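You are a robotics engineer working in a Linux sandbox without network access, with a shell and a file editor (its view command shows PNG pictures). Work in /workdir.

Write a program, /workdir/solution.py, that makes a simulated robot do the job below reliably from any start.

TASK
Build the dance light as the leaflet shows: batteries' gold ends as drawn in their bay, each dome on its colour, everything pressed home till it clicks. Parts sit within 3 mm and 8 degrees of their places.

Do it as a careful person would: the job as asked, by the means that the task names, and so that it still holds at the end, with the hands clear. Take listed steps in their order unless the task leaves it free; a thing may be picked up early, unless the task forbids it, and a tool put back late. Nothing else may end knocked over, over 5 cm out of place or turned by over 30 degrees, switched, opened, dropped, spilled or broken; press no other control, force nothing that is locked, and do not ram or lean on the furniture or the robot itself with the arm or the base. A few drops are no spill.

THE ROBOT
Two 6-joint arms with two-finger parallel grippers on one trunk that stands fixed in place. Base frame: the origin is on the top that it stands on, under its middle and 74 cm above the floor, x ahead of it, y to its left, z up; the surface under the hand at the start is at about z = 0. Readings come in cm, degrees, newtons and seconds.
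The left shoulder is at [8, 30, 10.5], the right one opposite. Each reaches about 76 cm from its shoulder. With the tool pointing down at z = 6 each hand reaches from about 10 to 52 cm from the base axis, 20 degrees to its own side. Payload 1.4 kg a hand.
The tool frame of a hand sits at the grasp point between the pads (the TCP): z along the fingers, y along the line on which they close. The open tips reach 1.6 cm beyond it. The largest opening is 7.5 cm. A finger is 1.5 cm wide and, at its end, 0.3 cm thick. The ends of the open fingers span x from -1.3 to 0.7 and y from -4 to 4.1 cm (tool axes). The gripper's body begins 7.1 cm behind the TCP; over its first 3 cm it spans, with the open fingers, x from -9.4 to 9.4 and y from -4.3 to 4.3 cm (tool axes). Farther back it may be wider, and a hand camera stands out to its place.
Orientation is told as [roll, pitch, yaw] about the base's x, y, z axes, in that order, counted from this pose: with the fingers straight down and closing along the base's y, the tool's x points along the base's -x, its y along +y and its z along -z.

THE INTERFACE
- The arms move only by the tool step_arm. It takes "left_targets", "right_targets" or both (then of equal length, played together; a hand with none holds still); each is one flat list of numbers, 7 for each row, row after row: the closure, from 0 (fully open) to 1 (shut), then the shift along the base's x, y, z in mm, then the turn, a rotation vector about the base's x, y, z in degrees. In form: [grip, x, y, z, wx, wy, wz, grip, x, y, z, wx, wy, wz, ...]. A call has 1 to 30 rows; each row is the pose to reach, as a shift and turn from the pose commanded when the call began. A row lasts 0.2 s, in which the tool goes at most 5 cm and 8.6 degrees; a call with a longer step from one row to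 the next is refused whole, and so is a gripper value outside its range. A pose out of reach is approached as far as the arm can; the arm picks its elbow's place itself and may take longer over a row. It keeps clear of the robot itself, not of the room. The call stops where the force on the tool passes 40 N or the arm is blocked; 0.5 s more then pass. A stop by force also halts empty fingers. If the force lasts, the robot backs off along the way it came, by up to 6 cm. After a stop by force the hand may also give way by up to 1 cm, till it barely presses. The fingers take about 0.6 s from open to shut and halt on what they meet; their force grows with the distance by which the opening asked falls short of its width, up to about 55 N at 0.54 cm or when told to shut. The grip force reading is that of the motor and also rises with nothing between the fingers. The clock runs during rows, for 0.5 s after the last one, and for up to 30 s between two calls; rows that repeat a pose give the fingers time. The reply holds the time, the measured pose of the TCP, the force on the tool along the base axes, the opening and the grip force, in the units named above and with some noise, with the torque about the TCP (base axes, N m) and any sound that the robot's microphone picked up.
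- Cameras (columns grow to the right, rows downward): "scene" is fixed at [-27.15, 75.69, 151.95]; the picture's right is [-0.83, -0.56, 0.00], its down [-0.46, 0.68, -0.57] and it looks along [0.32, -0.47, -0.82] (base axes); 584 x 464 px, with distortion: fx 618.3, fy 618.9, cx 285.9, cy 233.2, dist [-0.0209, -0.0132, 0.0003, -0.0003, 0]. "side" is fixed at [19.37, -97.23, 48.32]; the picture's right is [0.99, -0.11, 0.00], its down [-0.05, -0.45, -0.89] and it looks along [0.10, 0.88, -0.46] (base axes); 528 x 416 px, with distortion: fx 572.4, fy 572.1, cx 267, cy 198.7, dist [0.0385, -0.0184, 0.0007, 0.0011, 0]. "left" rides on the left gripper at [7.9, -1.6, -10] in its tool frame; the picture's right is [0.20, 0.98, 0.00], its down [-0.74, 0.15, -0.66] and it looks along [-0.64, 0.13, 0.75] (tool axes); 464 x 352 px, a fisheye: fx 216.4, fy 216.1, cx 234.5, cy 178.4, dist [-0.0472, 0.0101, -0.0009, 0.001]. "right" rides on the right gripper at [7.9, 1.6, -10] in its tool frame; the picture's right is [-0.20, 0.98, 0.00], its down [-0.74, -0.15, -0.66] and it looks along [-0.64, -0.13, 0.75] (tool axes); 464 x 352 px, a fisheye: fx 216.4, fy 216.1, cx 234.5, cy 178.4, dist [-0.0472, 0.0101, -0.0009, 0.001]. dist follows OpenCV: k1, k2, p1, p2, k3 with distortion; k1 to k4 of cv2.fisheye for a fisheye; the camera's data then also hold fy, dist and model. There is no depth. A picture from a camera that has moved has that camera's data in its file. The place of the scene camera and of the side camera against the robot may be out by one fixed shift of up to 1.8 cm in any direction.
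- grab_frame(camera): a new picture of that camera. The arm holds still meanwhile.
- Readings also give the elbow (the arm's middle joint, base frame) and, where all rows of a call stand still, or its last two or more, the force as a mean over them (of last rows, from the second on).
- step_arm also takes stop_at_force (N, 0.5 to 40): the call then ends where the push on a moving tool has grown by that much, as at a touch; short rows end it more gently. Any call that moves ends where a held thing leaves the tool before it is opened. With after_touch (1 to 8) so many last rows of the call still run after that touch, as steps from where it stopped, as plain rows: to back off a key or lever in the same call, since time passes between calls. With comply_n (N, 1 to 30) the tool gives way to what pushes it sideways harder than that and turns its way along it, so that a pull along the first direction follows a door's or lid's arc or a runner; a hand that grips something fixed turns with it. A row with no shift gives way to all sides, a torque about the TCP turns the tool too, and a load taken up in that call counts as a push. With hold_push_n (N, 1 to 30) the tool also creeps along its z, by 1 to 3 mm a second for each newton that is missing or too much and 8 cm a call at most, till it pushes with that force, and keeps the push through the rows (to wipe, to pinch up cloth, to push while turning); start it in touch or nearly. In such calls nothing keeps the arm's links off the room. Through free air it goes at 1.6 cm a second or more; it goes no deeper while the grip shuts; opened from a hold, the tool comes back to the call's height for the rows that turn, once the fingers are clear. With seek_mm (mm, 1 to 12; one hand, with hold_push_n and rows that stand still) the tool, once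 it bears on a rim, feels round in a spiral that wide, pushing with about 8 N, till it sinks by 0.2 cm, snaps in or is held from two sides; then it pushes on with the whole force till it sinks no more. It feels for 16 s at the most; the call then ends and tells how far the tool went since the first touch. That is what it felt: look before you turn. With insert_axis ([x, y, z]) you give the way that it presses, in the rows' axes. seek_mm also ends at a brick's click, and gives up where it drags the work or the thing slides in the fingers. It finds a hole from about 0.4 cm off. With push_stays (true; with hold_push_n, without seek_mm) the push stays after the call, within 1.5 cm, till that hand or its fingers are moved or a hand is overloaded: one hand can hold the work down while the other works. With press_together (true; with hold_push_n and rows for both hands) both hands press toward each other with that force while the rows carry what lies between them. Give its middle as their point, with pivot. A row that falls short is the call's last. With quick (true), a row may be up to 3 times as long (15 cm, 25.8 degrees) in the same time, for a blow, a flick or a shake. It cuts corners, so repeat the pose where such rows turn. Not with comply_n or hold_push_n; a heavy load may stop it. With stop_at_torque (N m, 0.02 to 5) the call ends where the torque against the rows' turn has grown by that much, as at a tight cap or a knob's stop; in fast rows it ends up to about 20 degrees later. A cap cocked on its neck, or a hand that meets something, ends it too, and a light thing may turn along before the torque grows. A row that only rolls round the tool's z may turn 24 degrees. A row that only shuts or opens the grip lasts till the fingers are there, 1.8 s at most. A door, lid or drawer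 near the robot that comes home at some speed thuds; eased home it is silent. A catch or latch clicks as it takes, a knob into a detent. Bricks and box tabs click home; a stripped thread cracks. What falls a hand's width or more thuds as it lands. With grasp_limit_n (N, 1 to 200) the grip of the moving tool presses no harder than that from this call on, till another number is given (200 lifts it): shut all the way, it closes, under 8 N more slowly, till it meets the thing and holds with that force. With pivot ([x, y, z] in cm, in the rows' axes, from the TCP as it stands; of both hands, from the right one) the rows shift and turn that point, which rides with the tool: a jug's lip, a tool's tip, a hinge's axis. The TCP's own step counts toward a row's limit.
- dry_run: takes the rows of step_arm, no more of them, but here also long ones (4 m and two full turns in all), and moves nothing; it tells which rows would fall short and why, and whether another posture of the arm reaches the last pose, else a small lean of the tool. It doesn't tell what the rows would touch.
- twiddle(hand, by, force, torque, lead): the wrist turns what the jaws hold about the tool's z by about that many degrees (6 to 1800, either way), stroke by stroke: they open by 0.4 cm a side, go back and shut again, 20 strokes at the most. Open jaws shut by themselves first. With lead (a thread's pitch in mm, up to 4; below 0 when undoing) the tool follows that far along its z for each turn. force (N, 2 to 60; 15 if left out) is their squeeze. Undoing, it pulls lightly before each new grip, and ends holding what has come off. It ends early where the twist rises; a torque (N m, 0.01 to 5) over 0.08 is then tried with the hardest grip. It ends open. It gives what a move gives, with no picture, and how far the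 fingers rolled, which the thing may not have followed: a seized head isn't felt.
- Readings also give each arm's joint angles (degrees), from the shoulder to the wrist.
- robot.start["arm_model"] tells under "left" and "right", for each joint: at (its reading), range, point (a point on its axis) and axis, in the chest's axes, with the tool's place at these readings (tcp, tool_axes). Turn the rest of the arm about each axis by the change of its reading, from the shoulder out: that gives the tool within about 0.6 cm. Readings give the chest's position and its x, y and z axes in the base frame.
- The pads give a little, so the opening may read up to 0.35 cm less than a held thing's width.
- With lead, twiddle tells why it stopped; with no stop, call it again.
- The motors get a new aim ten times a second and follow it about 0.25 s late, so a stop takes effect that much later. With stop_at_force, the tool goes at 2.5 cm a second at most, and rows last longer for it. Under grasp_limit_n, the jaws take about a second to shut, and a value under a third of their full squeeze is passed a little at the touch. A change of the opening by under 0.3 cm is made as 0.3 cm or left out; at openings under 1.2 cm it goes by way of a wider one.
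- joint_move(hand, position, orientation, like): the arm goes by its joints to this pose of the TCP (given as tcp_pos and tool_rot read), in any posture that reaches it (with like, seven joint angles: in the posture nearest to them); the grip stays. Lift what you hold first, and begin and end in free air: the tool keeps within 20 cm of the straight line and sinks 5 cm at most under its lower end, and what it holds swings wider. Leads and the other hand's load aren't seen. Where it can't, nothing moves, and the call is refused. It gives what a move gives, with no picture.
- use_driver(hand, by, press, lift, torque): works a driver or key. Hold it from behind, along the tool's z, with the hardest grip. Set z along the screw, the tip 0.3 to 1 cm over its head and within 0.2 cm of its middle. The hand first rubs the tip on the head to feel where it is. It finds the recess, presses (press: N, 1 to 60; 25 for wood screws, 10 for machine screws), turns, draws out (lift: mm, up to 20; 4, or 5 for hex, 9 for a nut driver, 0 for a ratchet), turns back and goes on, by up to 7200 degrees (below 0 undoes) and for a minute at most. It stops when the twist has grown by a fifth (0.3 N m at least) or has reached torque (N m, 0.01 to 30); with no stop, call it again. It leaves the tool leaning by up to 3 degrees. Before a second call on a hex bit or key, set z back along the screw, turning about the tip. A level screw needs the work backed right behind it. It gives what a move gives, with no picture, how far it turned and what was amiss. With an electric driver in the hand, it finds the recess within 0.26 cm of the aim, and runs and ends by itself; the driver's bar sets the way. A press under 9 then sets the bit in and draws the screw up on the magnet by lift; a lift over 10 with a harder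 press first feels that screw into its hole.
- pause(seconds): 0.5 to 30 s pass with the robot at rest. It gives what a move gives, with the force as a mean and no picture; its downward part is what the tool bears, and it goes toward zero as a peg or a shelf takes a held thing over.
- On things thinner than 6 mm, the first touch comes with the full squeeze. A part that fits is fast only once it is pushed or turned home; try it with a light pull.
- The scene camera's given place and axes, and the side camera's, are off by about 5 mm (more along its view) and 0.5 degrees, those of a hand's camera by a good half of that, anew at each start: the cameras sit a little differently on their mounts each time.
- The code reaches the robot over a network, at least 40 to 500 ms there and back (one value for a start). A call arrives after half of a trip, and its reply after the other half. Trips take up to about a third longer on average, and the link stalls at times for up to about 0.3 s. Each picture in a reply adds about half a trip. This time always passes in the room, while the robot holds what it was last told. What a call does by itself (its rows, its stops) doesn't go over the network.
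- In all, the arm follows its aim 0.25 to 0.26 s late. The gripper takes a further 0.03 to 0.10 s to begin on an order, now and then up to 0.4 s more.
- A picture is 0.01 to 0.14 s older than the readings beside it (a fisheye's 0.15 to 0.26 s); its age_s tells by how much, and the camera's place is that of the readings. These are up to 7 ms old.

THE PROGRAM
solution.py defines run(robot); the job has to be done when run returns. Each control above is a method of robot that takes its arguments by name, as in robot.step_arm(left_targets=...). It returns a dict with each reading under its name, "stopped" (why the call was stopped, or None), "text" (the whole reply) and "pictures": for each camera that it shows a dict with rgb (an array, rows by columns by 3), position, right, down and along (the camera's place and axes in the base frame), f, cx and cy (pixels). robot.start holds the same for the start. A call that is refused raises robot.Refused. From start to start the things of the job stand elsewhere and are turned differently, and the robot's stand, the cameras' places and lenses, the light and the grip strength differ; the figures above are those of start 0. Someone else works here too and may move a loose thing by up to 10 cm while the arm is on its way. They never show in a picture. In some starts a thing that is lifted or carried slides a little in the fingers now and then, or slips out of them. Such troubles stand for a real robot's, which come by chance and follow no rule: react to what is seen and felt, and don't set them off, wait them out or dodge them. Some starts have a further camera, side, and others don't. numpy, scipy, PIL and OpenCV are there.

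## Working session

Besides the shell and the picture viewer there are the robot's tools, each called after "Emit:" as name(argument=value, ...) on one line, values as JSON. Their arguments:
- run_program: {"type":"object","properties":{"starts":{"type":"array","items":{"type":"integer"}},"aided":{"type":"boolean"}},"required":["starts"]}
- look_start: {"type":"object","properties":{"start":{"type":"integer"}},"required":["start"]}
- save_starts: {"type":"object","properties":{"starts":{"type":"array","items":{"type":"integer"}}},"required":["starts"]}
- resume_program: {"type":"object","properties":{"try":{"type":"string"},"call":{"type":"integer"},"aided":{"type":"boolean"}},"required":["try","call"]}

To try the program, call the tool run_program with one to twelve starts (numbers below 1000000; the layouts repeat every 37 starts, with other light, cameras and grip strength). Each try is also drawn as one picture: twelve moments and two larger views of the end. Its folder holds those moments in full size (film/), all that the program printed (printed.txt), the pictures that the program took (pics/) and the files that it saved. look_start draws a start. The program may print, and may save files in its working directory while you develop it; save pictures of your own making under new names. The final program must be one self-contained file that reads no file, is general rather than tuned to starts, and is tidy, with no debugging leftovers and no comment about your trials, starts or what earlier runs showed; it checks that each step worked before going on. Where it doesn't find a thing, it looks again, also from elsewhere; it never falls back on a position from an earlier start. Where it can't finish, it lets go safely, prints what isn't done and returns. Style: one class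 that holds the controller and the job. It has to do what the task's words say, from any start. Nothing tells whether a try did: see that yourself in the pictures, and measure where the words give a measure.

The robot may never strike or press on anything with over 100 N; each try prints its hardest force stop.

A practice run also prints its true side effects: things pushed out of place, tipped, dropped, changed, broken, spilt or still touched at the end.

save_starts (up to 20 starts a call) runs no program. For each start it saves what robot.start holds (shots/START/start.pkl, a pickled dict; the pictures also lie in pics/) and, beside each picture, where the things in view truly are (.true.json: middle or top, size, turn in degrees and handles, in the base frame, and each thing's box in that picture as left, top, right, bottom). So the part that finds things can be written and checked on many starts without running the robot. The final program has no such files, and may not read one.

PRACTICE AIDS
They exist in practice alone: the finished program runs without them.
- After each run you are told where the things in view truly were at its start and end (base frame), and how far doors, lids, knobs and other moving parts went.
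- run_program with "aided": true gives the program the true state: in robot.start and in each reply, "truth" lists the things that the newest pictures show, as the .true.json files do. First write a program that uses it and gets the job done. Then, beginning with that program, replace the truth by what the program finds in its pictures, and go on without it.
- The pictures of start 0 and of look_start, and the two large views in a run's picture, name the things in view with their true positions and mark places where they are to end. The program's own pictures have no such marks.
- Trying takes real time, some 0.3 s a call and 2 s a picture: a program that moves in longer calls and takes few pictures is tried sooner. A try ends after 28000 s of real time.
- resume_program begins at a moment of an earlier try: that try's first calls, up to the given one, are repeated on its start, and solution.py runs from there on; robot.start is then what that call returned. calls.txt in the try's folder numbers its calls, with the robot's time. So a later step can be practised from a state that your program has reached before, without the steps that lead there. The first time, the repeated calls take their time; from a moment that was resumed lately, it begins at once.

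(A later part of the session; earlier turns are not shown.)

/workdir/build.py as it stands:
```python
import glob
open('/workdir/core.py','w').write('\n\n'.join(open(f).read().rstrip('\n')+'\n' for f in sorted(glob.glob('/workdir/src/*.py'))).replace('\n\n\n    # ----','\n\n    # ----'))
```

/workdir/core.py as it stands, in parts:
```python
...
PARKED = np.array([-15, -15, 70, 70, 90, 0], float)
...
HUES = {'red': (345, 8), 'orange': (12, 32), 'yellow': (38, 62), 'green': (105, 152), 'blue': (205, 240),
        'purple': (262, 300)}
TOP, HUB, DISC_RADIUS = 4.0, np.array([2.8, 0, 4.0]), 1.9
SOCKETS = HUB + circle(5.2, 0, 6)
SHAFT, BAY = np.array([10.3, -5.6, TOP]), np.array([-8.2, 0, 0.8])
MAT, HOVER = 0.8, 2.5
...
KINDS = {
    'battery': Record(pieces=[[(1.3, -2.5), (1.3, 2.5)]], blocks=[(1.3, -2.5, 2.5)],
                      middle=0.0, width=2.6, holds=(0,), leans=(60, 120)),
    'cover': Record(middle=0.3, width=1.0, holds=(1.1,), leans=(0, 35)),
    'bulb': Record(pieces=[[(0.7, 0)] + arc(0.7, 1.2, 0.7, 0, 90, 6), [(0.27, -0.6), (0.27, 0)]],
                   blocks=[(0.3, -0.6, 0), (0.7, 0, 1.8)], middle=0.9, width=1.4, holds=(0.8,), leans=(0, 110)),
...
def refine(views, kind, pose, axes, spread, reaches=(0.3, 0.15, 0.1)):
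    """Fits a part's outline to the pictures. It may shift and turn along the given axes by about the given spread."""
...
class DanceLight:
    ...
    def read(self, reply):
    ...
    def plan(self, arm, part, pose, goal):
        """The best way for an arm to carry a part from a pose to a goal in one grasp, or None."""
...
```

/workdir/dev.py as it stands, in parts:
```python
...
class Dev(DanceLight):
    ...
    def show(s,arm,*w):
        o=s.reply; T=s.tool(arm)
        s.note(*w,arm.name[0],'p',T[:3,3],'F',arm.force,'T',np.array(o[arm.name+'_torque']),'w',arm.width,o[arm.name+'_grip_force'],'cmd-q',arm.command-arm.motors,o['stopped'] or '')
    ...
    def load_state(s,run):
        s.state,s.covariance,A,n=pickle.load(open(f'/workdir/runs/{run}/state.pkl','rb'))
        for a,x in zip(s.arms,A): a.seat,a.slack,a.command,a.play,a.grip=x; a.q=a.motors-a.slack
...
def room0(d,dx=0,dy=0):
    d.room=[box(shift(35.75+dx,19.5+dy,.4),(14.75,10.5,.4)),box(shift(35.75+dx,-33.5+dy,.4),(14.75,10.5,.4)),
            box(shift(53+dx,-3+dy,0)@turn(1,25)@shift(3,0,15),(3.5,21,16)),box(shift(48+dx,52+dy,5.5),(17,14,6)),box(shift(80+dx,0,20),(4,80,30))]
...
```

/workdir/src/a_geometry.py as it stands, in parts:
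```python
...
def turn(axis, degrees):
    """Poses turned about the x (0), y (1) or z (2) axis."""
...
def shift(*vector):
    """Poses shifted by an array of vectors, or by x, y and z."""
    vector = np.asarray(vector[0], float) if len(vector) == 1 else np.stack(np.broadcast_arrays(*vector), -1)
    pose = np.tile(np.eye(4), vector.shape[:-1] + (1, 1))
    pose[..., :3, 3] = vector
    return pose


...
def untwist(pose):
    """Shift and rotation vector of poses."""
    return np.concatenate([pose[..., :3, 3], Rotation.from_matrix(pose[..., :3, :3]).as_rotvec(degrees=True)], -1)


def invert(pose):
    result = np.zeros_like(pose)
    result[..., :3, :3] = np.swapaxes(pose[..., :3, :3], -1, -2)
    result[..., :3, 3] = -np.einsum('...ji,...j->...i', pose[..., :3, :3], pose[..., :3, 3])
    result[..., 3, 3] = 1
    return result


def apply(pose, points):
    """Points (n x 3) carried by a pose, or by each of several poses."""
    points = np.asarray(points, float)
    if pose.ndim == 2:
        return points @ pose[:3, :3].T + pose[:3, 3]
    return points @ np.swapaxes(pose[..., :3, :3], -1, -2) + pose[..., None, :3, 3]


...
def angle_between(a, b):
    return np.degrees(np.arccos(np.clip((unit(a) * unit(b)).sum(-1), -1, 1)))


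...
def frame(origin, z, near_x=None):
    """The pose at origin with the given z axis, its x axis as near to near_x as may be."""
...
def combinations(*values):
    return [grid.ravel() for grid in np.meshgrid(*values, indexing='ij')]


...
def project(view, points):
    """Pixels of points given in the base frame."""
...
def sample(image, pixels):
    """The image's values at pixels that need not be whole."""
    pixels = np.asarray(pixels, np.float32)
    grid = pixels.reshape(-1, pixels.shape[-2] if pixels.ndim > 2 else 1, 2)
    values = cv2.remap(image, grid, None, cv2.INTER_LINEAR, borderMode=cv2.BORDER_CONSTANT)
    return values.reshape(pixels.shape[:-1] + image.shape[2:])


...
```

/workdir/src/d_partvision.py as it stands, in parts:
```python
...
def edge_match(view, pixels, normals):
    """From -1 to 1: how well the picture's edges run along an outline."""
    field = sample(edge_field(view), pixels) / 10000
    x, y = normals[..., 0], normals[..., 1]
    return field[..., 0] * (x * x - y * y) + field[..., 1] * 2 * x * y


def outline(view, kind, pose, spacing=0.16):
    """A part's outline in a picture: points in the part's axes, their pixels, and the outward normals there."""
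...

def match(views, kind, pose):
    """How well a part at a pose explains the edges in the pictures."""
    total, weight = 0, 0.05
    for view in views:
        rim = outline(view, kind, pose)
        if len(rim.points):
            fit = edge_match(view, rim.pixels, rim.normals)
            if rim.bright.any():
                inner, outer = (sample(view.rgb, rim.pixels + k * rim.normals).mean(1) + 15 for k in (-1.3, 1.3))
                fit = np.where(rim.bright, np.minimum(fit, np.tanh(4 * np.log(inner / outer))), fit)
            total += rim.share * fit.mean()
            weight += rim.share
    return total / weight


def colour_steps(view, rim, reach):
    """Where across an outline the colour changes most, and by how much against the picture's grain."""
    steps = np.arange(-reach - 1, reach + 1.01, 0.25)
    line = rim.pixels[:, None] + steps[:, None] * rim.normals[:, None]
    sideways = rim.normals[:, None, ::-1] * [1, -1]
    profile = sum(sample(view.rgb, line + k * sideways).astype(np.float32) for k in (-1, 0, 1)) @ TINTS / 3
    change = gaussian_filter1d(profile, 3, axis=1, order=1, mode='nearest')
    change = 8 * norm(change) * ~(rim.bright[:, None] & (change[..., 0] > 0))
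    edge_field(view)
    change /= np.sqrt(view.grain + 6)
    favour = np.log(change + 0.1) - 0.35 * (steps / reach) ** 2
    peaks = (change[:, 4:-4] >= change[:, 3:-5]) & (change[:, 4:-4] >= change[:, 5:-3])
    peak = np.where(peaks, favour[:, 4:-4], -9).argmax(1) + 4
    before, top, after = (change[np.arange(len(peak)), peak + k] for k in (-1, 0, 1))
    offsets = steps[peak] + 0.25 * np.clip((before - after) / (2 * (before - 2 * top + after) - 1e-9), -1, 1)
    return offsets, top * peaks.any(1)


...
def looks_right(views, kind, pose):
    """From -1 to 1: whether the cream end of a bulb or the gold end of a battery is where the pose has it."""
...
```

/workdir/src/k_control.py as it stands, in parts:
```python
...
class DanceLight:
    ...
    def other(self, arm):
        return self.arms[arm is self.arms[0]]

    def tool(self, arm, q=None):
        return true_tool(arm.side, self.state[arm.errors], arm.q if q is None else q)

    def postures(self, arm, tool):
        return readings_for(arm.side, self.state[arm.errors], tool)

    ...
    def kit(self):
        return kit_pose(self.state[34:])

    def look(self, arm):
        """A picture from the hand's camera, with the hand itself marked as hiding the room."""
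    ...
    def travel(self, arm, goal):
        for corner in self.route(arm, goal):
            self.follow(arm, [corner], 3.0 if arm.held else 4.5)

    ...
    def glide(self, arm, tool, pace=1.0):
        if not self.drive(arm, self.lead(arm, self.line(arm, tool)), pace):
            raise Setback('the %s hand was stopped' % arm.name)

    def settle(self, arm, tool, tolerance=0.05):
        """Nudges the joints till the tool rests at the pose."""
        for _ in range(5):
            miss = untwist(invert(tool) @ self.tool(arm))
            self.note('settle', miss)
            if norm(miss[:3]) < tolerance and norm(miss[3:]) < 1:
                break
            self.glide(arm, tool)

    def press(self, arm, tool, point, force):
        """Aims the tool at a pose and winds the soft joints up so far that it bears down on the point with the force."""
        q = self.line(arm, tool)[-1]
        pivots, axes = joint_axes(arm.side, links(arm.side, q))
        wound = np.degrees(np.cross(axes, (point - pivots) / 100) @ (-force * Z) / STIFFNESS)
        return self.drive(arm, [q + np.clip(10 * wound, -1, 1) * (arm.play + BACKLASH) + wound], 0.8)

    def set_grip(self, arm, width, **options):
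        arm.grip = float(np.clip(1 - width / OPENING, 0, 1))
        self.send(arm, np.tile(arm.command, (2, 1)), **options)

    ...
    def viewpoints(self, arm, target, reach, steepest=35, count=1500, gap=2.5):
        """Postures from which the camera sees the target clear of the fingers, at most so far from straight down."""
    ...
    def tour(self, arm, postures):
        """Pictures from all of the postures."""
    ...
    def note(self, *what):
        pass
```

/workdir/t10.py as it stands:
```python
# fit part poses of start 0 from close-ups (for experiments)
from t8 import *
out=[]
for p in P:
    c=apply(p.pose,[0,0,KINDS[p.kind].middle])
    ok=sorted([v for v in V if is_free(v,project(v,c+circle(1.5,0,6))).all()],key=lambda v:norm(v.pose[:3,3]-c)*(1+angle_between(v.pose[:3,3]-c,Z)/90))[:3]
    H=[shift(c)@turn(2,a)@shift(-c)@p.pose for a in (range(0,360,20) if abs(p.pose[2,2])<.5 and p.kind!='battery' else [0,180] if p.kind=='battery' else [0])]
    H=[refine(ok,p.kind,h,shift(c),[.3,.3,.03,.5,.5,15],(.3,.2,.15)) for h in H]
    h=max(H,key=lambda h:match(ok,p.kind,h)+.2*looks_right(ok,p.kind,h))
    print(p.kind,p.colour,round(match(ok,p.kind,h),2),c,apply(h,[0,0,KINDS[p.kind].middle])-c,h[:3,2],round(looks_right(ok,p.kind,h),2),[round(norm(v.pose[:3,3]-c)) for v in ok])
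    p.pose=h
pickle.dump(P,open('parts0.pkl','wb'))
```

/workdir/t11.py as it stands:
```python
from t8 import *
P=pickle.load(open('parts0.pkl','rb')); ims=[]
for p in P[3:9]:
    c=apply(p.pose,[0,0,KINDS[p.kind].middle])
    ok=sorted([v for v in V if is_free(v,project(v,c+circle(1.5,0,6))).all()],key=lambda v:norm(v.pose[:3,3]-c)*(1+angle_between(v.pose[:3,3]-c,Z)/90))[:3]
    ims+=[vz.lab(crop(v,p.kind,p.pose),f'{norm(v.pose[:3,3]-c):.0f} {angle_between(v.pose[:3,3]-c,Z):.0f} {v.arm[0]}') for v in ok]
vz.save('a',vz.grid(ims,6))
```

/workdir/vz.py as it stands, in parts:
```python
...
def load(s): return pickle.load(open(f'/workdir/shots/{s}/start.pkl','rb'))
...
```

View /workdir/v/a.png

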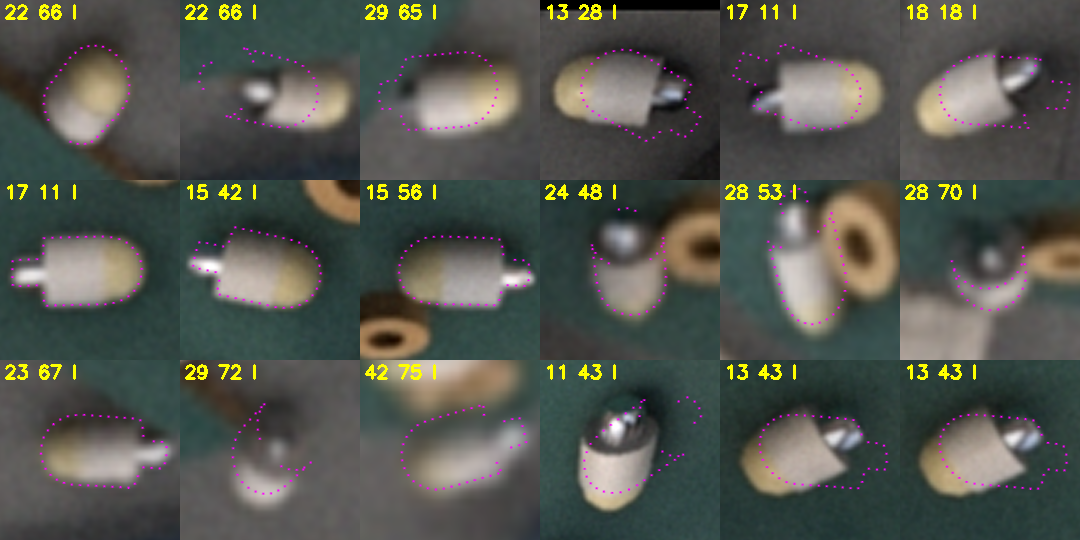

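```bash
cd /workdir; python3 - <<'E'
s=open('/workdir/src/d_partvision.py').read()
a=s.index('def match('); b=s.index('def colour_steps')
s=s[:a]+'''def matches(views, kind, pose, shifts):
    """How well a part explains the edges in the pictures, at each of some small shifts from a pose."""
    total, weight = np.zeros(len(shifts)), 0.05
    for view in views:
        rim = outline(view, kind, pose)
        if len(rim.points):
            middle = apply(pose, KINDS[kind].middle * Z)
            pixels = rim.pixels + (project(view, middle + shifts) - project(view, middle))[:, None]
            fit = edge_match(view, pixels, rim.normals)
            if rim.bright.any():
                inner, outer = (sample(view.rgb, pixels + k * rim.normals)[..., 0] + 15.0 for k in (-1.3, 1.3))
                fit = np.where(rim.bright, np.minimum(fit, np.tanh(4 * np.log(inner / outer))), fit)
            total += rim.share * fit.mean(1)
            weight += rim.share
    return total / weight


def match(views, kind, pose):
    return matches(views, kind, pose, np.zeros((1, 3)))[0]


def scan(views, kind, poses, reach, step=0.12, best=3):
    """The best of the poses, each shifted level by up to reach to where it fits best."""
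    steps = step * np.arange(-(reach // step), reach // step + 1)
    shifts = np.stack(combinations(steps, steps, [0]), 1)
    found = []
    for pose in poses:
        fit = matches(views, kind, pose, shifts)
        pose = shift(shifts[fit.argmax()]) @ pose
        found.append((fit.max() + 0.15 * looks_right(views, kind, pose), pose))
    return [pose for _, pose in sorted(found, key=lambda item: -item[0])[:best]]


'''+s[b:]
open('/workdir/src/d_partvision.py','w').write(s)
E
python3 build.py
python3 - <<'E'
s=open('/workdir/t10.py').read()
s=s.replace("    H=[refine","    t=time.time(); H=scan(ok,p.kind,H,.8)\n    H=[refine").replace("(.3,.2,.15)","(.2,.15,.1)").replace("for v in ok])\n    p.pose","for v in ok],round(time.time()-t,2))\n    p.pose")
open('/workdir/t10.py','w').write(s)
E
python3 t10.py; python3 t11.py
```

```text
battery None 0.56 [25.5 18.2  2.1] [-0.38 -0.1  -0.03] [ 1.    0.01 -0.  ] 0.93 [11, 11, 17] 0.22
battery None 0.51 [25.5 12.6  2.1] [-0.28 -0.07 -0.03] [1.   0.03 0.01] 0.94 [13, 18, 15] 0.12
cover None 0.65 [28.  26.   1.1] [-0.25  0.09 -0.01] [-0.01 -0.    1.  ] 0.0 [18, 15, 15] 0.12
bulb None 0.22 [43.5 31.8  0.7] [-0.12  0.1   0.02] [-0.56  0.83  0.01] 0.86 [22, 22, 29] 0.31
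bulb None 0.64 [33.   6.8  0.7] [-0.34  0.31  0.01] [-0.63  0.78  0.  ] 0.98 [17, 18, 15] 0.42
bulb None 0.71 [43.1 24.3  1.5] [-0.21  0.01  0.02] [ 0.91 -0.41  0.  ] 0.98 [18, 15, 15] 0.39
bulb None 0.29 [46.8 12.7  1.5] [-0.03  0.23 -0.02] [ 0.84  0.54 -0.  ] 0.76 [24, 29, 28] 0.33
bulb None 0.14 [51.3 30.4  0.7] [0.74 0.87 0.  ] [ 0.63 -0.78  0.  ] 0.84 [23, 29, 42] 0.28
bulb None 0.62 [32.  14.   1.5] [-0.51 -0.12  0.01] [-0.9  -0.44 -0.  ] 0.96 [11, 13, 13] 0.38
dome red 0.88 [ 45.29 -50.77   1.4 ] [ 0.09 -0.23 -0.  ] [-0.38  0.93  0.01] 0.0 [20, 21, 26] 0.31
dome orange 0.8 [ 15.5 -27.4   1.4] [-0.07 -0.32  0.02] [-0.04  1.   -0.  ] 0.0 [20, 21, 25] 0.3
dome yellow 0.92 [ 29.46 -41.79   2.2 ] [ 0.21 -0.18  0.03] [-0.92  0.39  0.01] 0.0 [15, 12, 13] 0.29
dome green 0.78 [ 16.96 -32.89   1.4 ] [-0.   -0.14  0.02] [ 0.92 -0.39 -0.  ] 0.0 [23, 21, 24] 0.26
dome blue 0.78 [ 30.5 -27.8   2.4] [ 0.09 -0.06  0.03] [0. 0. 1.] 0.0 [16, 15, 15] 0.06
dome purple 0.74 [ 24.06 -24.52   2.2 ] [-0.1  -0.15  0.02] [ 0.8 -0.6  0. ] 0.0 [11, 14, 18] 0.26
knob None 0.87 [ 35.75 -44.1    1.7 ] [-0.   -0.17 -0.02] [0.01 0.   1.  ] 0.0 [15, 21, 15] 0.07
spindle None 0.43 [ 38.1  -34.12   4.6 ] [ 0.04  0.08 -0.01] [0. 0. 1.] 0.0 [13, 20, 16] 0.16
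ball None 0.22 [ 44.57 -29.1    5.3 ] [ 0.12 -0.05 -0.  ] [ 0.01 -0.02  1.  ] 0.0 [13, 13, 15] 0.16
```

View /workdir/v/a.png

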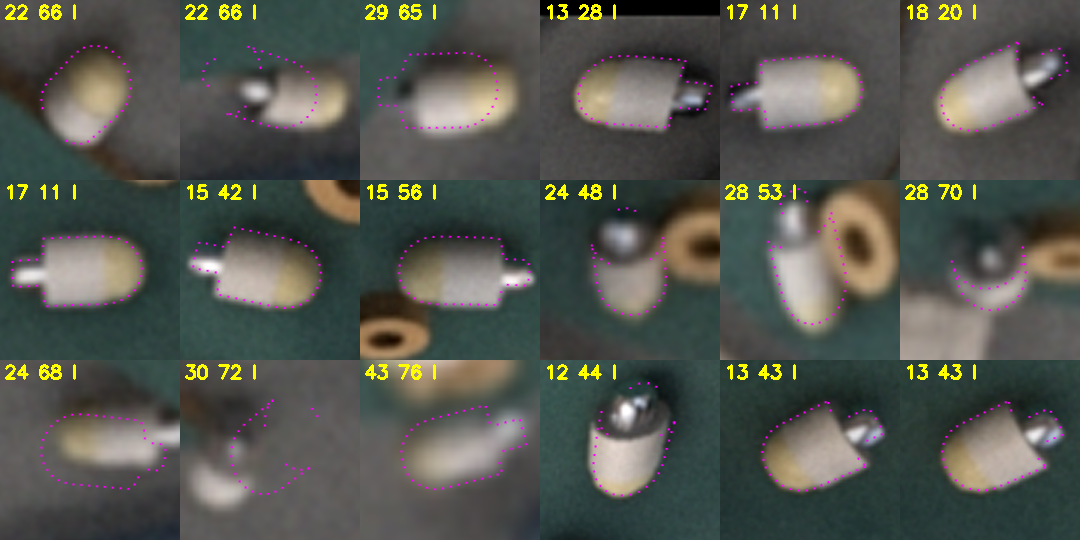

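```bash
cd /workdir; cat > exp.py <<'E'
from dev import *
def seats(d):
    n={}
    for p in d.parts:
        k=n[p.kind]=n.get(p.kind,-1)+1
        p.seat={'battery':lambda:frame([-8.2,2.53*(1-2*k),2.1],Y),'cover':lambda:shift(-8.2,0,3.7),'bulb':lambda:shift(SOCKETS[k]+.6*Z),
          'dome':lambda:shift(SOCKETS[list(HUES).index(p.colour)]),'knob':lambda:shift(SHAFT),'spindle':lambda:shift(HUB+1.2*Z),'ball':lambda:shift(HUB[0],0,14.3)}[p.kind]()
def extra(d):
    o=d.reply
    return [l for l in o['text'].split('\n') if not l.startswith(('left','right','time','chest','stops so'))]
def inspect(d,a,p):
    c=apply(p.pose,KINDS[p.kind].middle*Z); V=[]
    Q=d.viewpoints(a,c,17 if p.kind!='ball' else 22,35,3000,1.5); C=(d.tool(a,Q)@a.seat)[:,:3,3]-c
    i=(np.abs(Q-a.q).max(1)+2*angle_between(C,Z)).argmin(); j=(np.abs(Q-Q[i]).max(1)-4*np.minimum(angle_between(C,C[i]),35)).argmin()
    d.tag='inspect '+p.kind; V=d.tour(a,[Q[i],Q[j]])
    H=[shift(c)@turn(2,k)@shift(-c)@p.pose for k in (range(0,360,15) if abs(p.pose[2,2])<.5 else [0])]
    H=[refine(V,p.kind,h,shift(c),[.3,.3,.1,.5,.5,15],(.2,.15,.1)) for h in scan(V,p.kind,H,1.)]
    p.pose=max(H,key=lambda h:match(V,p.kind,h)+.2*looks_right(V,p.kind,h)); p.views=V
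    d.note('inspect',p.kind,apply(p.pose,KINDS[p.kind].middle*Z)-c,p.pose[:3,2],match(V,p.kind,p.pose))
def pick(d,p,plan,force=20):
    a=plan.arm; K=KINDS[p.kind]
    d.set_grip(a,K.width+1.6)
    d.travel(a,d.postures(a,shift(0,0,HOVER)@plan.take))
    d.tag='hover '+p.kind; v=d.look(a); c=apply(p.pose,K.middle*Z)
    new=refine([v],p.kind,p.pose,shift(c),[.2,.2,.03,.5,.5,3],(.25,.15,.1))
    d.note('hover',apply(new,K.middle*Z)-c,match([v],p.kind,new))
    take=new@invert(p.pose)@plan.take; p.pose=new
    d.glide(a,shift(0,0,.6)@take); d.glide(a,take,.5); d.settle(a,take,.1); d.show(a,'at part')
    d.set_grip(a,0,grasp_limit_n=force); d.show(a,'shut',extra(d))
    a.held=p; p.grasp=invert(d.tool(a))@p.pose
    inhand(d,a,'shut')
    d.glide(a,shift(0,0,HOVER)@take); d.show(a,'lifted',extra(d))
    inhand(d,a,'lifted')
def inhand(d,a,tag):
    p=a.held; d.tag='held '+p.kind+' '+tag; v=d.look(a); T=d.tool(a); K=KINDS[p.kind]
    ax=T@shift(apply(p.grasp,K.holds[0]*Z))
    new=invert(T)@refine([v],p.kind,T@p.grasp,ax,[.15,.15,.15,3,10,3],(.25,.15,.1))
    d.note('in hand',tag,untwist(invert(ax)@T@new@invert(p.grasp)@invert(T)@ax),'hold',apply(new,K.holds[0]*Z),new[:3,2],match([v],p.kind,T@new)); p.grasp=new
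    return v
def aim(d,p,leave,up=0,off=(0,0)):
    """tool pose that puts the held part at its seat, near the planned one"""
    G=d.kit@p.seat; now=leave@p.grasp
    G2=frame(G[:3,3],G[:3,2],now[:3,0]) if p.kind!='cover' else max([G,G@turn(2,180)],key=lambda g:g[:3,0]@now[:3,0])
    return shift(*off,up)@G2@invert(p.grasp)
def where(d,a):
    p=a.held; P=d.tool(a)@p.grasp; G=d.kit@p.seat
    return 'off',P[:3,3]-G[:3,3],'tilt',angle_between(P[:3,2],G[:3,2])
def put(d,p,plan,entry,off=(0,0),forces=(4,8,12,17,22,28)):
    a=plan.arm
    d.travel(a,d.postures(a,aim(d,p,plan.leave,entry+1.5)))
    v=inhand(d,a,'over')
    d.glide(a,aim(d,p,plan.leave,entry+.6,off)); T=aim(d,p,plan.leave,entry+.2,off); d.glide(a,T,.4); d.settle(a,T)
    T=aim(d,p,plan.leave,0,off); d.glide(a,T,.3); d.show(a,'in',*where(d,a),extra(d))
    for f in forces:
        ok=d.press(a,T,(d.kit@p.seat)[:3,3],f); d.show(a,'press',f,*where(d,a),extra(d))
        if 'click' in d.reply['text'] or not ok: break
    d.press(a,d.tool(a),(d.kit@p.seat)[:3,3],0); d.show(a,'eased',*where(d,a),extra(d))
    inhand(d,a,'seated')
    d.set_grip(a,KINDS[p.kind].width+.7); a.held=None; p.built=True
    d.glide(a,shift(0,0,HOVER+1)@d.tool(a)); d.show(a,'left',extra(d)); d.tag='left '+p.kind; d.look(a)
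ENTRY={'battery':3.2,'cover':.4,'bulb':.6,'dome':2.5,'knob':1.,'spindle':1.,'ball':1.4}
def do(d,p,a,**k):
    d.note('=====',p.kind,p.colour)
    b=d.other(a)
    if np.abs(b.q-PARKED).max()>3: d.travel(b,PARKED)
    inspect(d,a,p)
    t=time.time(); plan=d.plan(a,p,p.pose,d.kit@p.seat)
    if not plan: d.note('no plan'); return
    d.note('plan',plan.score,plan.lean,plan.depth,'take z',plan.take[:3,2],'leave z',plan.leave[:3,2],time.time()-t)
    pick(d,p,plan); put(d,p,plan,ENTRY[p.kind],**k)
def start(robot):
    d=Dev(robot); d.load_state('009_start0'); room0(d); d.parts=pickle.load(open('/workdir/parts0.pkl','rb')); seats(d)
    return d
E
cat > solution.py <<'E'
import sys
sys.path.insert(0,'/workdir')
from exp import *
def run(robot):
    d=start(robot); L,R=d.arms; P=d.parts
    for p,a in ((P[0],L),(P[1],L),(P[2],L),(P[5],L),(P[8],L),(P[4],L)):
        try: do(d,p,a)
        except Setback as e: print('SETBACK',e); break
E
sed -i "s/            self.note('settle', miss)/            self.note('settle', miss)/" src/k_control.py; python3 build.py
```

```text
(no output)
```

Emit:
resume_program(try="009_start0", call=39, aided=true)

```text
start 0: the program ran to its end; ended at 319 s after 192 calls; force stops 0; side effects: none; picture: runs/013_start0/film.png
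truly, at the start (base frame, cm): dance light base middle [34.9, -7.5, 2.6], turned -81.0 degrees; battery middle [25.5, 18.2, 2.1], turned -90.0 degrees; battery middle [25.5, 12.6, 2.1], turned -90.0 degrees; battery cover middle [28.0, 26.0, 1.7], turned -90.0 degrees; led bulb middle [43.5, 31.8, 0.7], turned 43.0 degrees; led bulb middle [33.0, 6.8, 0.7], turned 37.0 degrees; led bulb middle [43.1, 24.3, 1.5], turned -114.0 degrees; led bulb middle [46.8, 12.7, 1.5], turned 122.0 degrees; led bulb middle [51.3, 30.4, 0.7], turned 56.0 degrees; led bulb middle [32.0, 14.0, 1.5], turned 119.0 degrees; red dome middle [45.2, -50.8, 1.4], turned -161.0 degrees; orange dome middle [15.4, -27.4, 1.4], turned -179.0 degrees; yellow dome middle [29.5, -41.7, 2.2], turned 66.0 degrees; green dome middle [17.0, -32.8, 1.4], turned 65.0 degrees; blue dome middle [30.5, -27.8, 2.5], turned -90.0 degrees; purple dome middle [24.0, -24.6, 2.2], turned -129.0 degrees
truly, at the end (base frame, cm): dance light base middle [34.8, -7.5, 2.6], turned -81.0 degrees; battery middle [36.1, 0.9, 2.1], turned -83.0 degrees; battery middle [31.1, 0.2, 2.1], turned -82.0 degrees; battery cover middle [33.6, 0.5, 4.5], turned -81.0 degrees; led bulb middle [43.5, 31.8, 0.7], turned 43.0 degrees; led bulb middle [41.1, -10.5, 4.8], turned 162.0 degrees; led bulb middle [43.1, 24.3, 1.5], turned -114.0 degrees; led bulb middle [46.8, 12.7, 1.5], turned 122.0 degrees; led bulb middle [51.3, 30.4, 0.7], turned 56.0 degrees; led bulb middle [31.2, -13.5, 5.3], turned -160.0 degrees; red dome middle [45.2, -50.8, 1.4], turned -161.0 degrees; orange dome middle [15.4, -27.4, 1.4], turned -179.0 degrees; yellow dome middle [29.5, -41.7, 2.2], turned 66.0 degrees; green dome middle [17.0, -32.8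, 1.4], turned 65.0 degrees; blue dome middle [30.5, -27.8, 2.5], turned -90.0 degrees; purple dome middle [24.0, -24.6, 2.2], turned -129.0 degrees
w 1.29 16.9 cmd-q [-0.44 -0.47  0.39 -0.82 -0.58  0.22] 
[169 288s] in hand shut [-0.03  0.1  -0.04  0.12 -3.87  0.16] hold [-0.1   0.05  1.31] [ 0.81  0.01 -0.59] 0.45
[170 289s] lifted [] l p [32.06  7.75  4.14] F [ 0.3  0.1 -1.4] T [ 0.   -0.03 -0.05] w 1.29 16.3 cmd-q [-0.39 -0.54 -0.61  0.02 -0.54  0.26] 
[171 289s] in hand lifted [-0.    0.01 -0.01  0.23 -0.14  0.28] hold [-0.1   0.06  1.3 ] [ 0.81  0.01 -0.59] 0.78
[174 296s] in hand over [-0.02  0.   -0.01  0.    0.41  0.  ] hold [-0.12  0.07  1.29] [ 0.8   0.01 -0.59] 0.21
[176 299s] settle [ 0.04 -0.12  0.14 -0.01  0.06 -0.06]
[177 300s] settle [-0.29 -0.09  0.33  0.15  0.06  0.09]
[178 300s] settle [-0.06  0.01  0.13 -0.14 -0.02 -0.33]
[179 301s] settle [-0.02 -0.07 -0.1   0.11 -0.01 -0.14]
[180 303s] settle [ 0.01 -0.08 -0.07  0.23 -0.04  0.57]
[182 306s] in off [ 0.05 -0.21  0.33] tilt 1.65 [] l p [ 40.81 -11.5    6.56] F [ 3.5 -1.3  3. ] T [ 0.05  0.01 -0.02] w 1.29 16.9 cmd-q [-0.16  0.33  1.01 -0.33  1.28 -0.4 ] 
[183 308s] press 4 off [-0.06 -0.11  0.03] tilt 1.5 [] l p [ 40.71 -11.41   6.27] F [-0.3 -0.2  5.5] T [-0.09 -0.02  0.01] w 1.29 16.8 cmd-q [ 0.1   1.95  1.18  1.25  5.72 -0.3 ] 
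[184 309s] press 8 off [-0.05 -0.1   0.02] tilt 1.4 [] l p [ 40.73 -11.41   6.26] F [ 0.3 -0.1  9.6] T [-0.09  0.04  0.  ] w 1.29 17.1 cmd-q [-0.03  3.16  2.28  1.17  9.36 -0.34] 
[185 311s] press 12 off [-0.08 -0.05 -0.14] tilt 1.34 [] l p [ 40.7  -11.37   6.1 ] F [-1.8  0.3 11.5] T [-0.13  0.06  0.01] w 1.29 16.6 cmd-q [ 0.08  4.27  3.42  0.94 12.97 -0.14] 
[186 313s] press 17 off [-0.07 -0.02 -0.38] tilt 1.12 [] l p [ 40.71 -11.34   5.87] F [ 1.  -1.9 17.9] T [-0.15  0.05  0.  ] w 1.29 17.1 cmd-q [ 0.    6.15  3.9   1.75 17.48 -0.29] 
[187 315s] press 22 off [-0.25 -0.32  0.67] tilt 3.66 ['stopped in row 5 (left hand): the arm was blocked; the commanded pose is now the measured one'] l p [ 40.55 -11.57   6.87] F [3.  0.4 1.9] T [ 0.08 -0.01 -0.12] w 1.29 15.9 cmd-q [0. 0. 0. 0. 0. 0.] stopped in row 5 (left hand): the arm was blocked; the commanded pose is now the measured one
[188 316s] eased off [-0.16 -0.22  0.36] tilt 2.57 [] l p [ 40.62 -11.49   6.58] F [0.5 0.1 0.9] T [ 0.06 -0.02 -0.07] w 1.29 17.0 cmd-q [ 0.02  0.12 -0.12  0.14 -1.15  0.05] 
[189 316s] in hand seated [ 0.02 -0.01  0.02  0.25  3.4   0.27] hold [-0.1   0.06  1.31] [ 0.77  0.02 -0.64] 0.76
[191 319s] left [] l p [ 40.74 -11.23   9.19] F [-2.4  1.1  0. ] T [-0.07  0.02  0.01] w 2.09 0.0 cmd-q [-0.16  0.02 -0.78  0.39 -2.55 -0.17]
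```

```bash
cd /workdir; cut -c1-230 runs/013_start0/printed.txt | grep -v settle | head -90
```

```text
[2 65s] ===== battery None
[6 71s] inspect battery [ 0.11  0.07 -0.24] [1.   0.03 0.  ] 0.56
[6 71s] plan 14.45 -90 0.45 take z [ 0.  0. -1.] leave z [-0. -0. -1.] 0.09
[9 74s] hover [ 0.19 -0.   -0.02] 0.7
[13 79s] at part l p [25.38 18.22  2.96] F [ 0.1 -0.6 -0.3] T [ 0.02  0.   -0.01] w 4.2 0.1 cmd-q [ 0.27 -0.6  -0.54  0.44  0.28  0.46] 
[14 82s] shut [] l p [25.42 18.16  3.02] F [-0.5  0.   0.4] T [0.01 0.02 0.03] w 2.52 16.8 cmd-q [ 0.23 -0.65 -0.39  0.34  0.28  0.22] 
[15 82s] in hand shut [-0.04  0.03 -0.    0.18  3.65  0.54] hold [-0.04  0.03  1.21] [-1.   -0.01  0.07] 0.69
[16 83s] lifted [] l p [25.42 18.17  5.3 ] F [-0.7 -0.4 -2.1] T [-0.01 -0.04  0.04] w 2.52 15.9 cmd-q [-0.21 -0.74 -0.73  0.83 -0.38 -0.34] 
[17 83s] in hand lifted [-0.    0.01  0.   -0.28 -0.78 -0.16] hold [-0.05  0.04  1.21] [-1.   -0.01  0.05] 0.69
[20 87s] in hand over [ 0.07 -0.01 -0.2  -0.33  7.25 -1.94] hold [0.02 0.03 1.01] [-0.98  0.02  0.18] 0.68
[28 99s] in off [ 0.01 -0.04  0.22] tilt 0.1 [] l p [35.98  0.9   3.32] F [0.8 0.5 2.8] T [0.   0.11 0.  ] w 2.52 16.2 cmd-q [ 0.15  0.6   0.93 -0.92 -0.36  0.22] 
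[29 100s] press 4 off [ 0.08  0.   -0.03] tilt 0.3 [] l p [36.05  0.94  3.07] F [ 0.7 -1.   4.7] T [0.01 0.15 0.05] w 2.52 16.8 cmd-q [-0.05  1.86  1.11  0.36  0.41 -0.08] 
[30 101s] press 8 off [ 0.13  0.08 -0.43] tilt 0.41 [] l p [36.1   1.01  2.67] F [-1.   0.9  8. ] T [-0.03 -0.07  0.01] w 2.52 16.7 cmd-q [-0.02  2.68  1.43  1.01  0.31 -0.02] 
[31 102s] press 12 off [ 0.12  0.09 -0.48] tilt 0.33 [] l p [36.09  1.02  2.62] F [-0.5  1.4 10.9] T [-0.03 -0.08 -0.01] w 2.52 16.2 cmd-q [0.03 3.69 2.24 1.   0.49 0.05] 
[32 104s] press 17 off [ 0.12  0.09 -0.54] tilt 0.33 ['heard: snap'] l p [36.09  1.02  2.56] F [ 0.9 -0.6 17.5] T [-0.01 -0.08  0.01] w 2.52 16.4 cmd-q [0.05 5.09 3.04 1.25 0.69 0.12] 
[33 105s] press 22 off [ 0.07  0.16 -0.91] tilt 0.17 [] l p [36.05  1.09  2.19] F [ 0.  -0.9 18.4] T [ 0.   -0.06 -0.05] w 2.53 17.6 cmd-q [-0.08  5.96  3.96  1.32  0.82  0.16] 
[34 106s] press 28 off [-0.06  0.3  -1.25] tilt 0.36 [] l p [35.92  1.22  1.85] F [ 0.2  1.2 24.2] T [-0.11 -0.04 -0.01] w 2.52 16.8 cmd-q [-0.03  7.43  4.63  1.56  1.04  0.21] 
[35 109s] eased off [ 0.13  0.06 -0.76] tilt 0.26 [] l p [36.1   0.99  2.34] F [ 0.  -1.3  2.3] T [ 0.06 -0.11  0.02] w 2.52 16.6 cmd-q [-0.07  0.47  0.45 -0.02  0.18 -0.11] 
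[36 109s] in hand seated [ 0.11  0.02 -0.34 -0.14 -6.34  2.95] hold [0.13 0.06 0.67] [-1.   -0.03  0.07] 0.27
[38 112s] left [] l p [36.03  1.15  5.58] F [-1.2  1.1 -1.2] T [-0.05 -0.02  0.  ] w 3.32 0.1 cmd-q [-0.08 -0.8  -0.71  0.38  0.12 -0.25] 
[39 112s] ===== battery None
[44 118s] inspect battery [ 0.12 -0.01 -0.17] [1.   0.   0.01] 0.56
[44 118s] plan 14.79 -90 0.45 take z [ 0.01  0.   -1.  ] leave z [-0. -0. -1.] 0.12
[47 122s] hover [ 0.06  0.08 -0.02] 0.72
[49 125s] at part l p [25.34 12.64  3.05] F [-0.7 -0.8  0.6] T [ 0.04 -0.02  0.01] w 4.22 0.1 cmd-q [-0.03  0.47  0.61 -0.66 -0.51 -0.19] 
[50 128s] shut [] l p [25.29 12.6   2.84] F [-0.6  0.7  0.7] T [-0.01  0.05  0.  ] w 2.52 16.2 cmd-q [-0.09  0.46  0.11  0.03 -0.27 -0.04] 
[51 128s] in hand shut [-0.05  0.01  0.02 -0.3   2.39  0.74] hold [-0.17  0.01  0.97] [-1.   -0.01  0.04] 0.65
[52 130s] lifted [] l p [25.33 12.6   5.39] F [ 0.1  0.5 -1.9] T [-0.04  0.03 -0.01] w 2.52 16.7 cmd-q [ 0.28 -0.46 -1.03  0.89  0.56  0.4 ] 
[53 130s] in hand lifted [-0.04  0.02  0.06 -0.36  0.53 -1.03] hold [-0.2   0.03  1.03] [-1.    0.01  0.05] 0.64
[56 133s] in hand over [ 0.04  0.   -0.15 -0.28  3.92 -0.28] hold [-0.16  0.04  0.88] [-0.99  0.01  0.11] 0.65
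[64 144s] in off [-0.02 -0.03  0.11] tilt 0.15 [] l p [30.86  0.11  3.07] F [ 1.4 -1.1  3.2] T [ 0.05  0.06 -0.01] w 2.52 16.1 cmd-q [ 0.29  0.67  0.66 -0.55 -0.37  0.28] 
[65 146s] press 4 off [ 0.06  0.03 -0.07] tilt 0.14 [] l p [30.94  0.16  2.89] F [-0.6  0.8  3.7] T [ 0.01  0.15 -0.01] w 2.52 16.2 cmd-q [ 0.16  1.65  1.25 -0.53  0.76 -0.09] 
[66 147s] press 8 off [ 0.13  0.04 -0.36] tilt 0.18 [] l p [31.01  0.17  2.59] F [-0.7  0.9  7.2] T [-0.04 -0.07  0.03] w 2.52 16.6 cmd-q [ 0.16  2.36  1.78 -0.3   0.97  0.1 ] 
[67 148s] press 12 off [ 0.14  0.07 -0.41] tilt 0.18 [] l p [31.02  0.2   2.54] F [-0.6  0.6 12.4] T [ 0.   -0.06  0.  ] w 2.52 16.3 cmd-q [ 0.15  3.35  2.46 -0.49  1.29  0.09] 
[68 149s] press 17 off [ 0.14  0.11 -0.5 ] tilt 0.18 ['heard: snap'] l p [31.02  0.24  2.46] F [ 0.7 -0.8 18.9] T [ 0.05 -0.03  0.  ] w 2.52 16.1 cmd-q [ 0.24  4.69  3.11 -0.55  1.77  0.08] 
[69 150s] press 22 off [ 0.14  0.16 -0.86] tilt 0.18 [] l p [31.02  0.29  2.1 ] F [ 0.4 -1.5 18.9] T [-0.01  0.03 -0.01] w 2.53 17.6 cmd-q [ 0.13  5.73  3.52 -0.21  2.14  0.15] 
[70 151s] press 28 off [ 0.04  0.3  -1.06] tilt 0.01 [] l p [30.92  0.42  1.9 ] F [-0.2 -0.3 25.3] T [-0.12  0.    0.01] w 2.52 16.3 cmd-q [ 0.21  7.16  4.31 -0.53  2.65  0.18] 
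[71 154s] eased off [ 0.12  0.06 -0.63] tilt 0.04 [] l p [31.    0.2   2.33] F [ 0.5 -0.4  3.4] T [-0.04 -0.17  0.01] w 2.52 16.9 cmd-q [-0.06  0.33  0.55 -0.25  0.38 -0.07] 
[72 154s] in hand seated [-0.1   0.05 -0.13 -0.04 -3.11  3.07] hold [-0.26  0.09  0.75] [-1.   -0.04  0.06] 0.21
[74 157s] left [] l p [31.01  0.26  5.62] F [-0.7 -0.5 -1.3] T [-0.04 -0.03  0.04] w 3.32 0.0 cmd-q [-0.02 -1.08 -0.32  0.17  0.27 -0.27] 
[75 157s] ===== cover None
[80 163s] inspect cover [-0.07 -0.19  0.01] [-0. -0.  1.] 0.66
[80 163s] plan 16.01 -10 0.45 take z [ 0.18  0.   -0.98] leave z [ 0.17  0.03 -0.98] 0.06
[84 168s] hover [ 0.08  0.14 -0.  ] 0.62
[87 172s] at part l p [27.57 25.97  2.97] F [0.1 0.  0.1] T [-0.02  0.04 -0.02] w 2.74 0.0 cmd-q [ 0.12 -0.65 -0.39 -0.38 -0.24  0.12] 
[88 175s] shut [] l p [27.69 25.92  3.14] F [-0.2 -0.5 -0.4] T [-0.02  0.    0.  ] w 1.12 21.5 cmd-q [ 0.2  -0.28 -0.3  -0.31 -0.14  0.12] 
[89 175s] in hand shut [-0.04 -0.07  0.06  0.45  0.69  0.29] hold [0.12 0.05 1.29] [-0.19  0.   -0.98] 0.63
[90 177s] lifted [] l p [27.49 26.03  5.52] F [-0.4 -0.4 -1.5] T [-0.06 -0.05  0.  ] w 1.12 21.0 cmd-q [-0.25 -0.47 -0.69  0.44  0.33 -0.2 ] 
[91 177s] in hand lifted [ 0.01 -0.02 -0.07 -0.81 -0.2  -0.12] hold [0.13 0.03 1.22] [-0.19 -0.01 -0.98] 0.6
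[94 182s] in hand over [ 0.07 -0.02  0.15  0.25 -0.54  0.38] hold [0.2  0.   1.37] [-0.18 -0.01 -0.98] 0.61
[102 192s] in off [ 0.06  0.04 -0.07] tilt 0.11 [] l p [33.64  0.64  6.11] F [-0.8  0.1  2.6] T [ 0.1  -0.03 -0.02] w 1.12 18.6 cmd-q [-0.08  0.47  0.35 -0.07  0.38  0.43] 
[103 193s] press 4 off [ 0.05  0.09 -0.12] tilt 0.09 [] l p [33.64  0.69  6.06] F [-0.8  0.1  5.1] T [ 0.08 -0.01  0.03] w 1.12 18.9 cmd-q [ 0.12  1.67  1.11  0.48  0.66 -0.  ] 
[104 194s] press 8 off [ 0.04  0.13 -0.17] tilt 0.18 [] l p [33.62  0.72  6.01] F [ 0.8 -1.4  9.1] T [ 0.12  0.03 -0.02] w 1.12 18.5 cmd-q [-0.04  2.76  1.73  0.75  0.86  0.08] 
[105 195s] press 12 off [ 0.04  0.13 -0.27] tilt 0.3 [] l p [33.63  0.72  5.91] F [ 0.2  0.9 12.2] T [ 0.02 -0.02  0.02] w 1.12 18.1 cmd-q [0.06 3.69 2.49 0.8  1.12 0.02] 
[106 196s] press 17 off [ 0.01  0.17 -0.42] tilt 0.51 ['heard: snap'] l p [33.6   0.75  5.77] F [-2.   0.5 16.5] T [-0.08 -0.22 -0.04] w 1.12 18.7 cmd-q [ 0.06  4.89  3.33  0.9   1.39 -0.07] 
[107 198s] press 22 off [ 0.02  0.19 -0.47] tilt 0.6 [] l p [33.61  0.77  5.72] F [-0.5  0.5 21.3] T [-0.03 -0.12 -0.02] w 1.12 18.9 cmd-q [-0.02  6.18  4.25  0.96  1.63 -0.1 ] 
[108 199s] press 28 off [-0.21  0.35 -0.93] tilt 1.51 [] l p [33.42  0.9   5.25] F [-0.8  0.7 25.7] T [-0.04 -0.16  0.01] w 1.12 18.4 cmd-q [-0.13  7.3   5.07  0.91  1.95 -0.12] 
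[109 202s] eased off [ 0.04  0.04 -0.23] tilt 0.22 [] l p [33.63  0.63  5.95] F [ 2.  -1.9  5.3] T [0.1  0.04 0.  ] w 1.12 18.3 cmd-q [ 0.06  0.74  0.53  0.08  0.17 -0.04] 
[110 202s] in hand seated [-0.06  0.03  0.09  0.01  0.47 -0.19] hold [0.14 0.03 1.46] [-0.19 -0.01 -0.98] 0.71
[112 206s] left [] l p [33.7   0.52  9.49] F [-1.5  0.4 -0.4] T [-0.03 -0.02  0.02] w 1.73 0.1 cmd-q [-0.15 -0.94  0.07  0.05  0.07 -0.31] 
[113 206s] ===== bulb None
[117 211s] inspect bulb [ 0.02 -0.04  0.08] [ 0.92 -0.4   0.  ] 0.75
[117 211s] no plan
[117 211s] ===== bulb None
[121 217s] inspect bulb [0.01 0.15 0.06] [-0.88 -0.47  0.  ] 0.58
[121 217s] plan 10.68 40 0.3 take z [ 0.67  0.36 -0.64] leave z [ 0.63  0.11 -0.77] 0.37
[125 225s] hover [0.11 0.05 0.  ] 0.66
[128 229s] at part l p [30.84 13.69  2.37] F [ 0.4  0.7 -1.8] T [ 0.01 -0.05 -0.01] w 3.03 0.0 cmd-q [ 0.43 -0.5  -0.46  0.33 -0.37  0.61] 
[129 232s] shut [] l p [30.88 13.53  2.49] F [-0.1 -0.4 -0.8] T [ 0.01  0.   -0.02] w 1.29 16.9 cmd-q [ 0.26 -0.13 -0.55  0.68 -0.2   0.52] 
[130 232s] in hand shut [-0.11 -0.05 -0.07 -0.11  3.04 -0.02] hold [-0.07  0.08  1.29] [ 0.6 -0.  -0.8] 0.37
[131 233s] lifted [] l p [30.79 13.78  4.94] F [ 0.2 -1.3 -1.5] T [-0.02  0.01  0.  ] w 1.29 16.1 cmd-q [-0.01 -0.29 -0.84  0.8   0.71  0.63] 
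[132 233s] in hand lifted [ 0.13  0.06  0.07  0.13 -4.28  0.25] hold [0.06 0.14 1.36] [ 0.66  0.   -0.75] -0.08
[135 241s] in hand over [-0.03 -0.04  0.03 -0.61  9.68 -0.51] hold [0.03 0.09 1.39] [ 0.52 -0.01 -0.85] 0.43
[143 250s] in off [ 0.01 -0.11  0.42] tilt 0.17 [] l p [ 30.55 -13.69   6.98] F [-0.3 -0.7  1.2] T [-0.01  0.06 -0.04] w 1.29 15.8 cmd-q [ 0.34  0.55  1.63 -1.46  0.62  0.15] 
[144 252s] press 4 off [-0.11  0.09 -0.22] tilt 0.76 [] l p [ 30.44 -13.52   6.35] F [-1.   3.6  2.3] T [-0.04 -0.1  -0.02] w 1.29 16.2 cmd-q [-0.03  1.47  1.9  -0.28 -3.35 -0.  ] 
[145 253s] press 8 off [-0.17  0.09 -0.43] tilt 0.83 [] l p [ 30.4  -13.51   6.15] F [-0.8 -1.1  9.9] T [ 0.02 -0.14 -0.02] w 1.29 15.9 cmd-q [ 0.    2.95  2.15  0.59 -6.21  0.26] 
[146 254s] press 12 off [-0.19  0.09 -0.47] tilt 0.99 [] l p [ 30.38 -13.52   6.1 ] F [ 0.6 -0.3 11.1] T [ 0.04 -0.17 -0.04] w 1.29 16.9 cmd-q [-0.05  4.06  3.15  0.75 -9.21  0.25] 
[147 256s] press 17 off [-0.26  0.14 -0.72] tilt 1.38 ['heard: snap'] l p [ 30.31 -13.47   5.86] F [ 1.5 -3.1 17.1] T [-0.01 -0.19  0.02] w 1.29 16.8 cmd-q [ -0.05   5.52   4.07   1.17 -12.77   0.23] 
[148 258s] press 22 off [-0.35  0.22 -0.94] tilt 1.7 [] l p [ 30.24 -13.4    5.64] F [ 1.   0.5 19.1] T [-0.01 -0.22 -0.03] w 1.29 16.4 cmd-q [ -0.19   7.15   4.69   1.75 -16.43   0.28] 
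[149 259s] press 28 off [-0.45  0.36 -1.2 ] tilt 2.15 [] l p [ 30.15 -13.27   5.38] F [-1.3  0.9 25.3] T [-0.01 -0.34  0.  ] w 1.29 16.3 cmd-q [ -0.1    9.05   5.58   2.26 -20.78   0.21] 
[150 264s] eased off [-0.1   0.08 -0.39] tilt 0.62 [] l p [ 30.45 -13.53   6.18] F [-0.3  3.9 -0.5] T [-0.09 -0.06  0.03] w 1.29 15.7 cmd-q [ 0.09  0.22  0.92 -0.01 -1.16 -0.19] 
[151 264s] in hand seated [-0.1  -0.02 -0.03 -1.05 -0.01 -0.84] hold [-0.07  0.07  1.36] [ 0.52 -0.03 -0.85] 0.68
[153 267s] left [] l p [ 30.42 -13.58   9.89] F [-0.9  4.7 -2.5] T [-0.06  0.03  0.  ] w 2.09 0.1 cmd-q [-0.14  0.26  0.68 -0.6  -0.37 -0.1 ] 
[154 267s] ===== bulb None
[160 276s] inspect bulb [-0.01 -0.06  0.03] [-0.6  0.8  0. ] 0.74
[160 276s] plan 10.15 50 0.3 take z [ 0.38 -0.51 -0.77] leave z [-0.38 -0.66 -0.64] 0.19
[164 282s] hover [ 0.14 -0.1   0.01] 0.79
[167 285s] at part l p [32.43  7.61  1.71] F [ 1.3 -0.4 -0.5] T [-0.02 -0.01 -0.03] w 2.99 0.1 cmd-q [-0.39 -0.67  0.53 -0.75 -0.65  0.26] 
[168 288s] shut [] l p [32.35  7.65  1.73] F [ 1.7 -1.1 -0.4] T [ 0.05 -0.03  0.  ] w 1.29 16.9 cmd-q [-0.44 -0.47  0.39 -0.82 -0.58  0.22] 
[169 288s] in hand shut [-0.03  0.1  -0.04  0.12 -3.87  0.16] hold [-0.1   0.05  1.31] [ 0.81  0.01 -0.59] 0.45
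```

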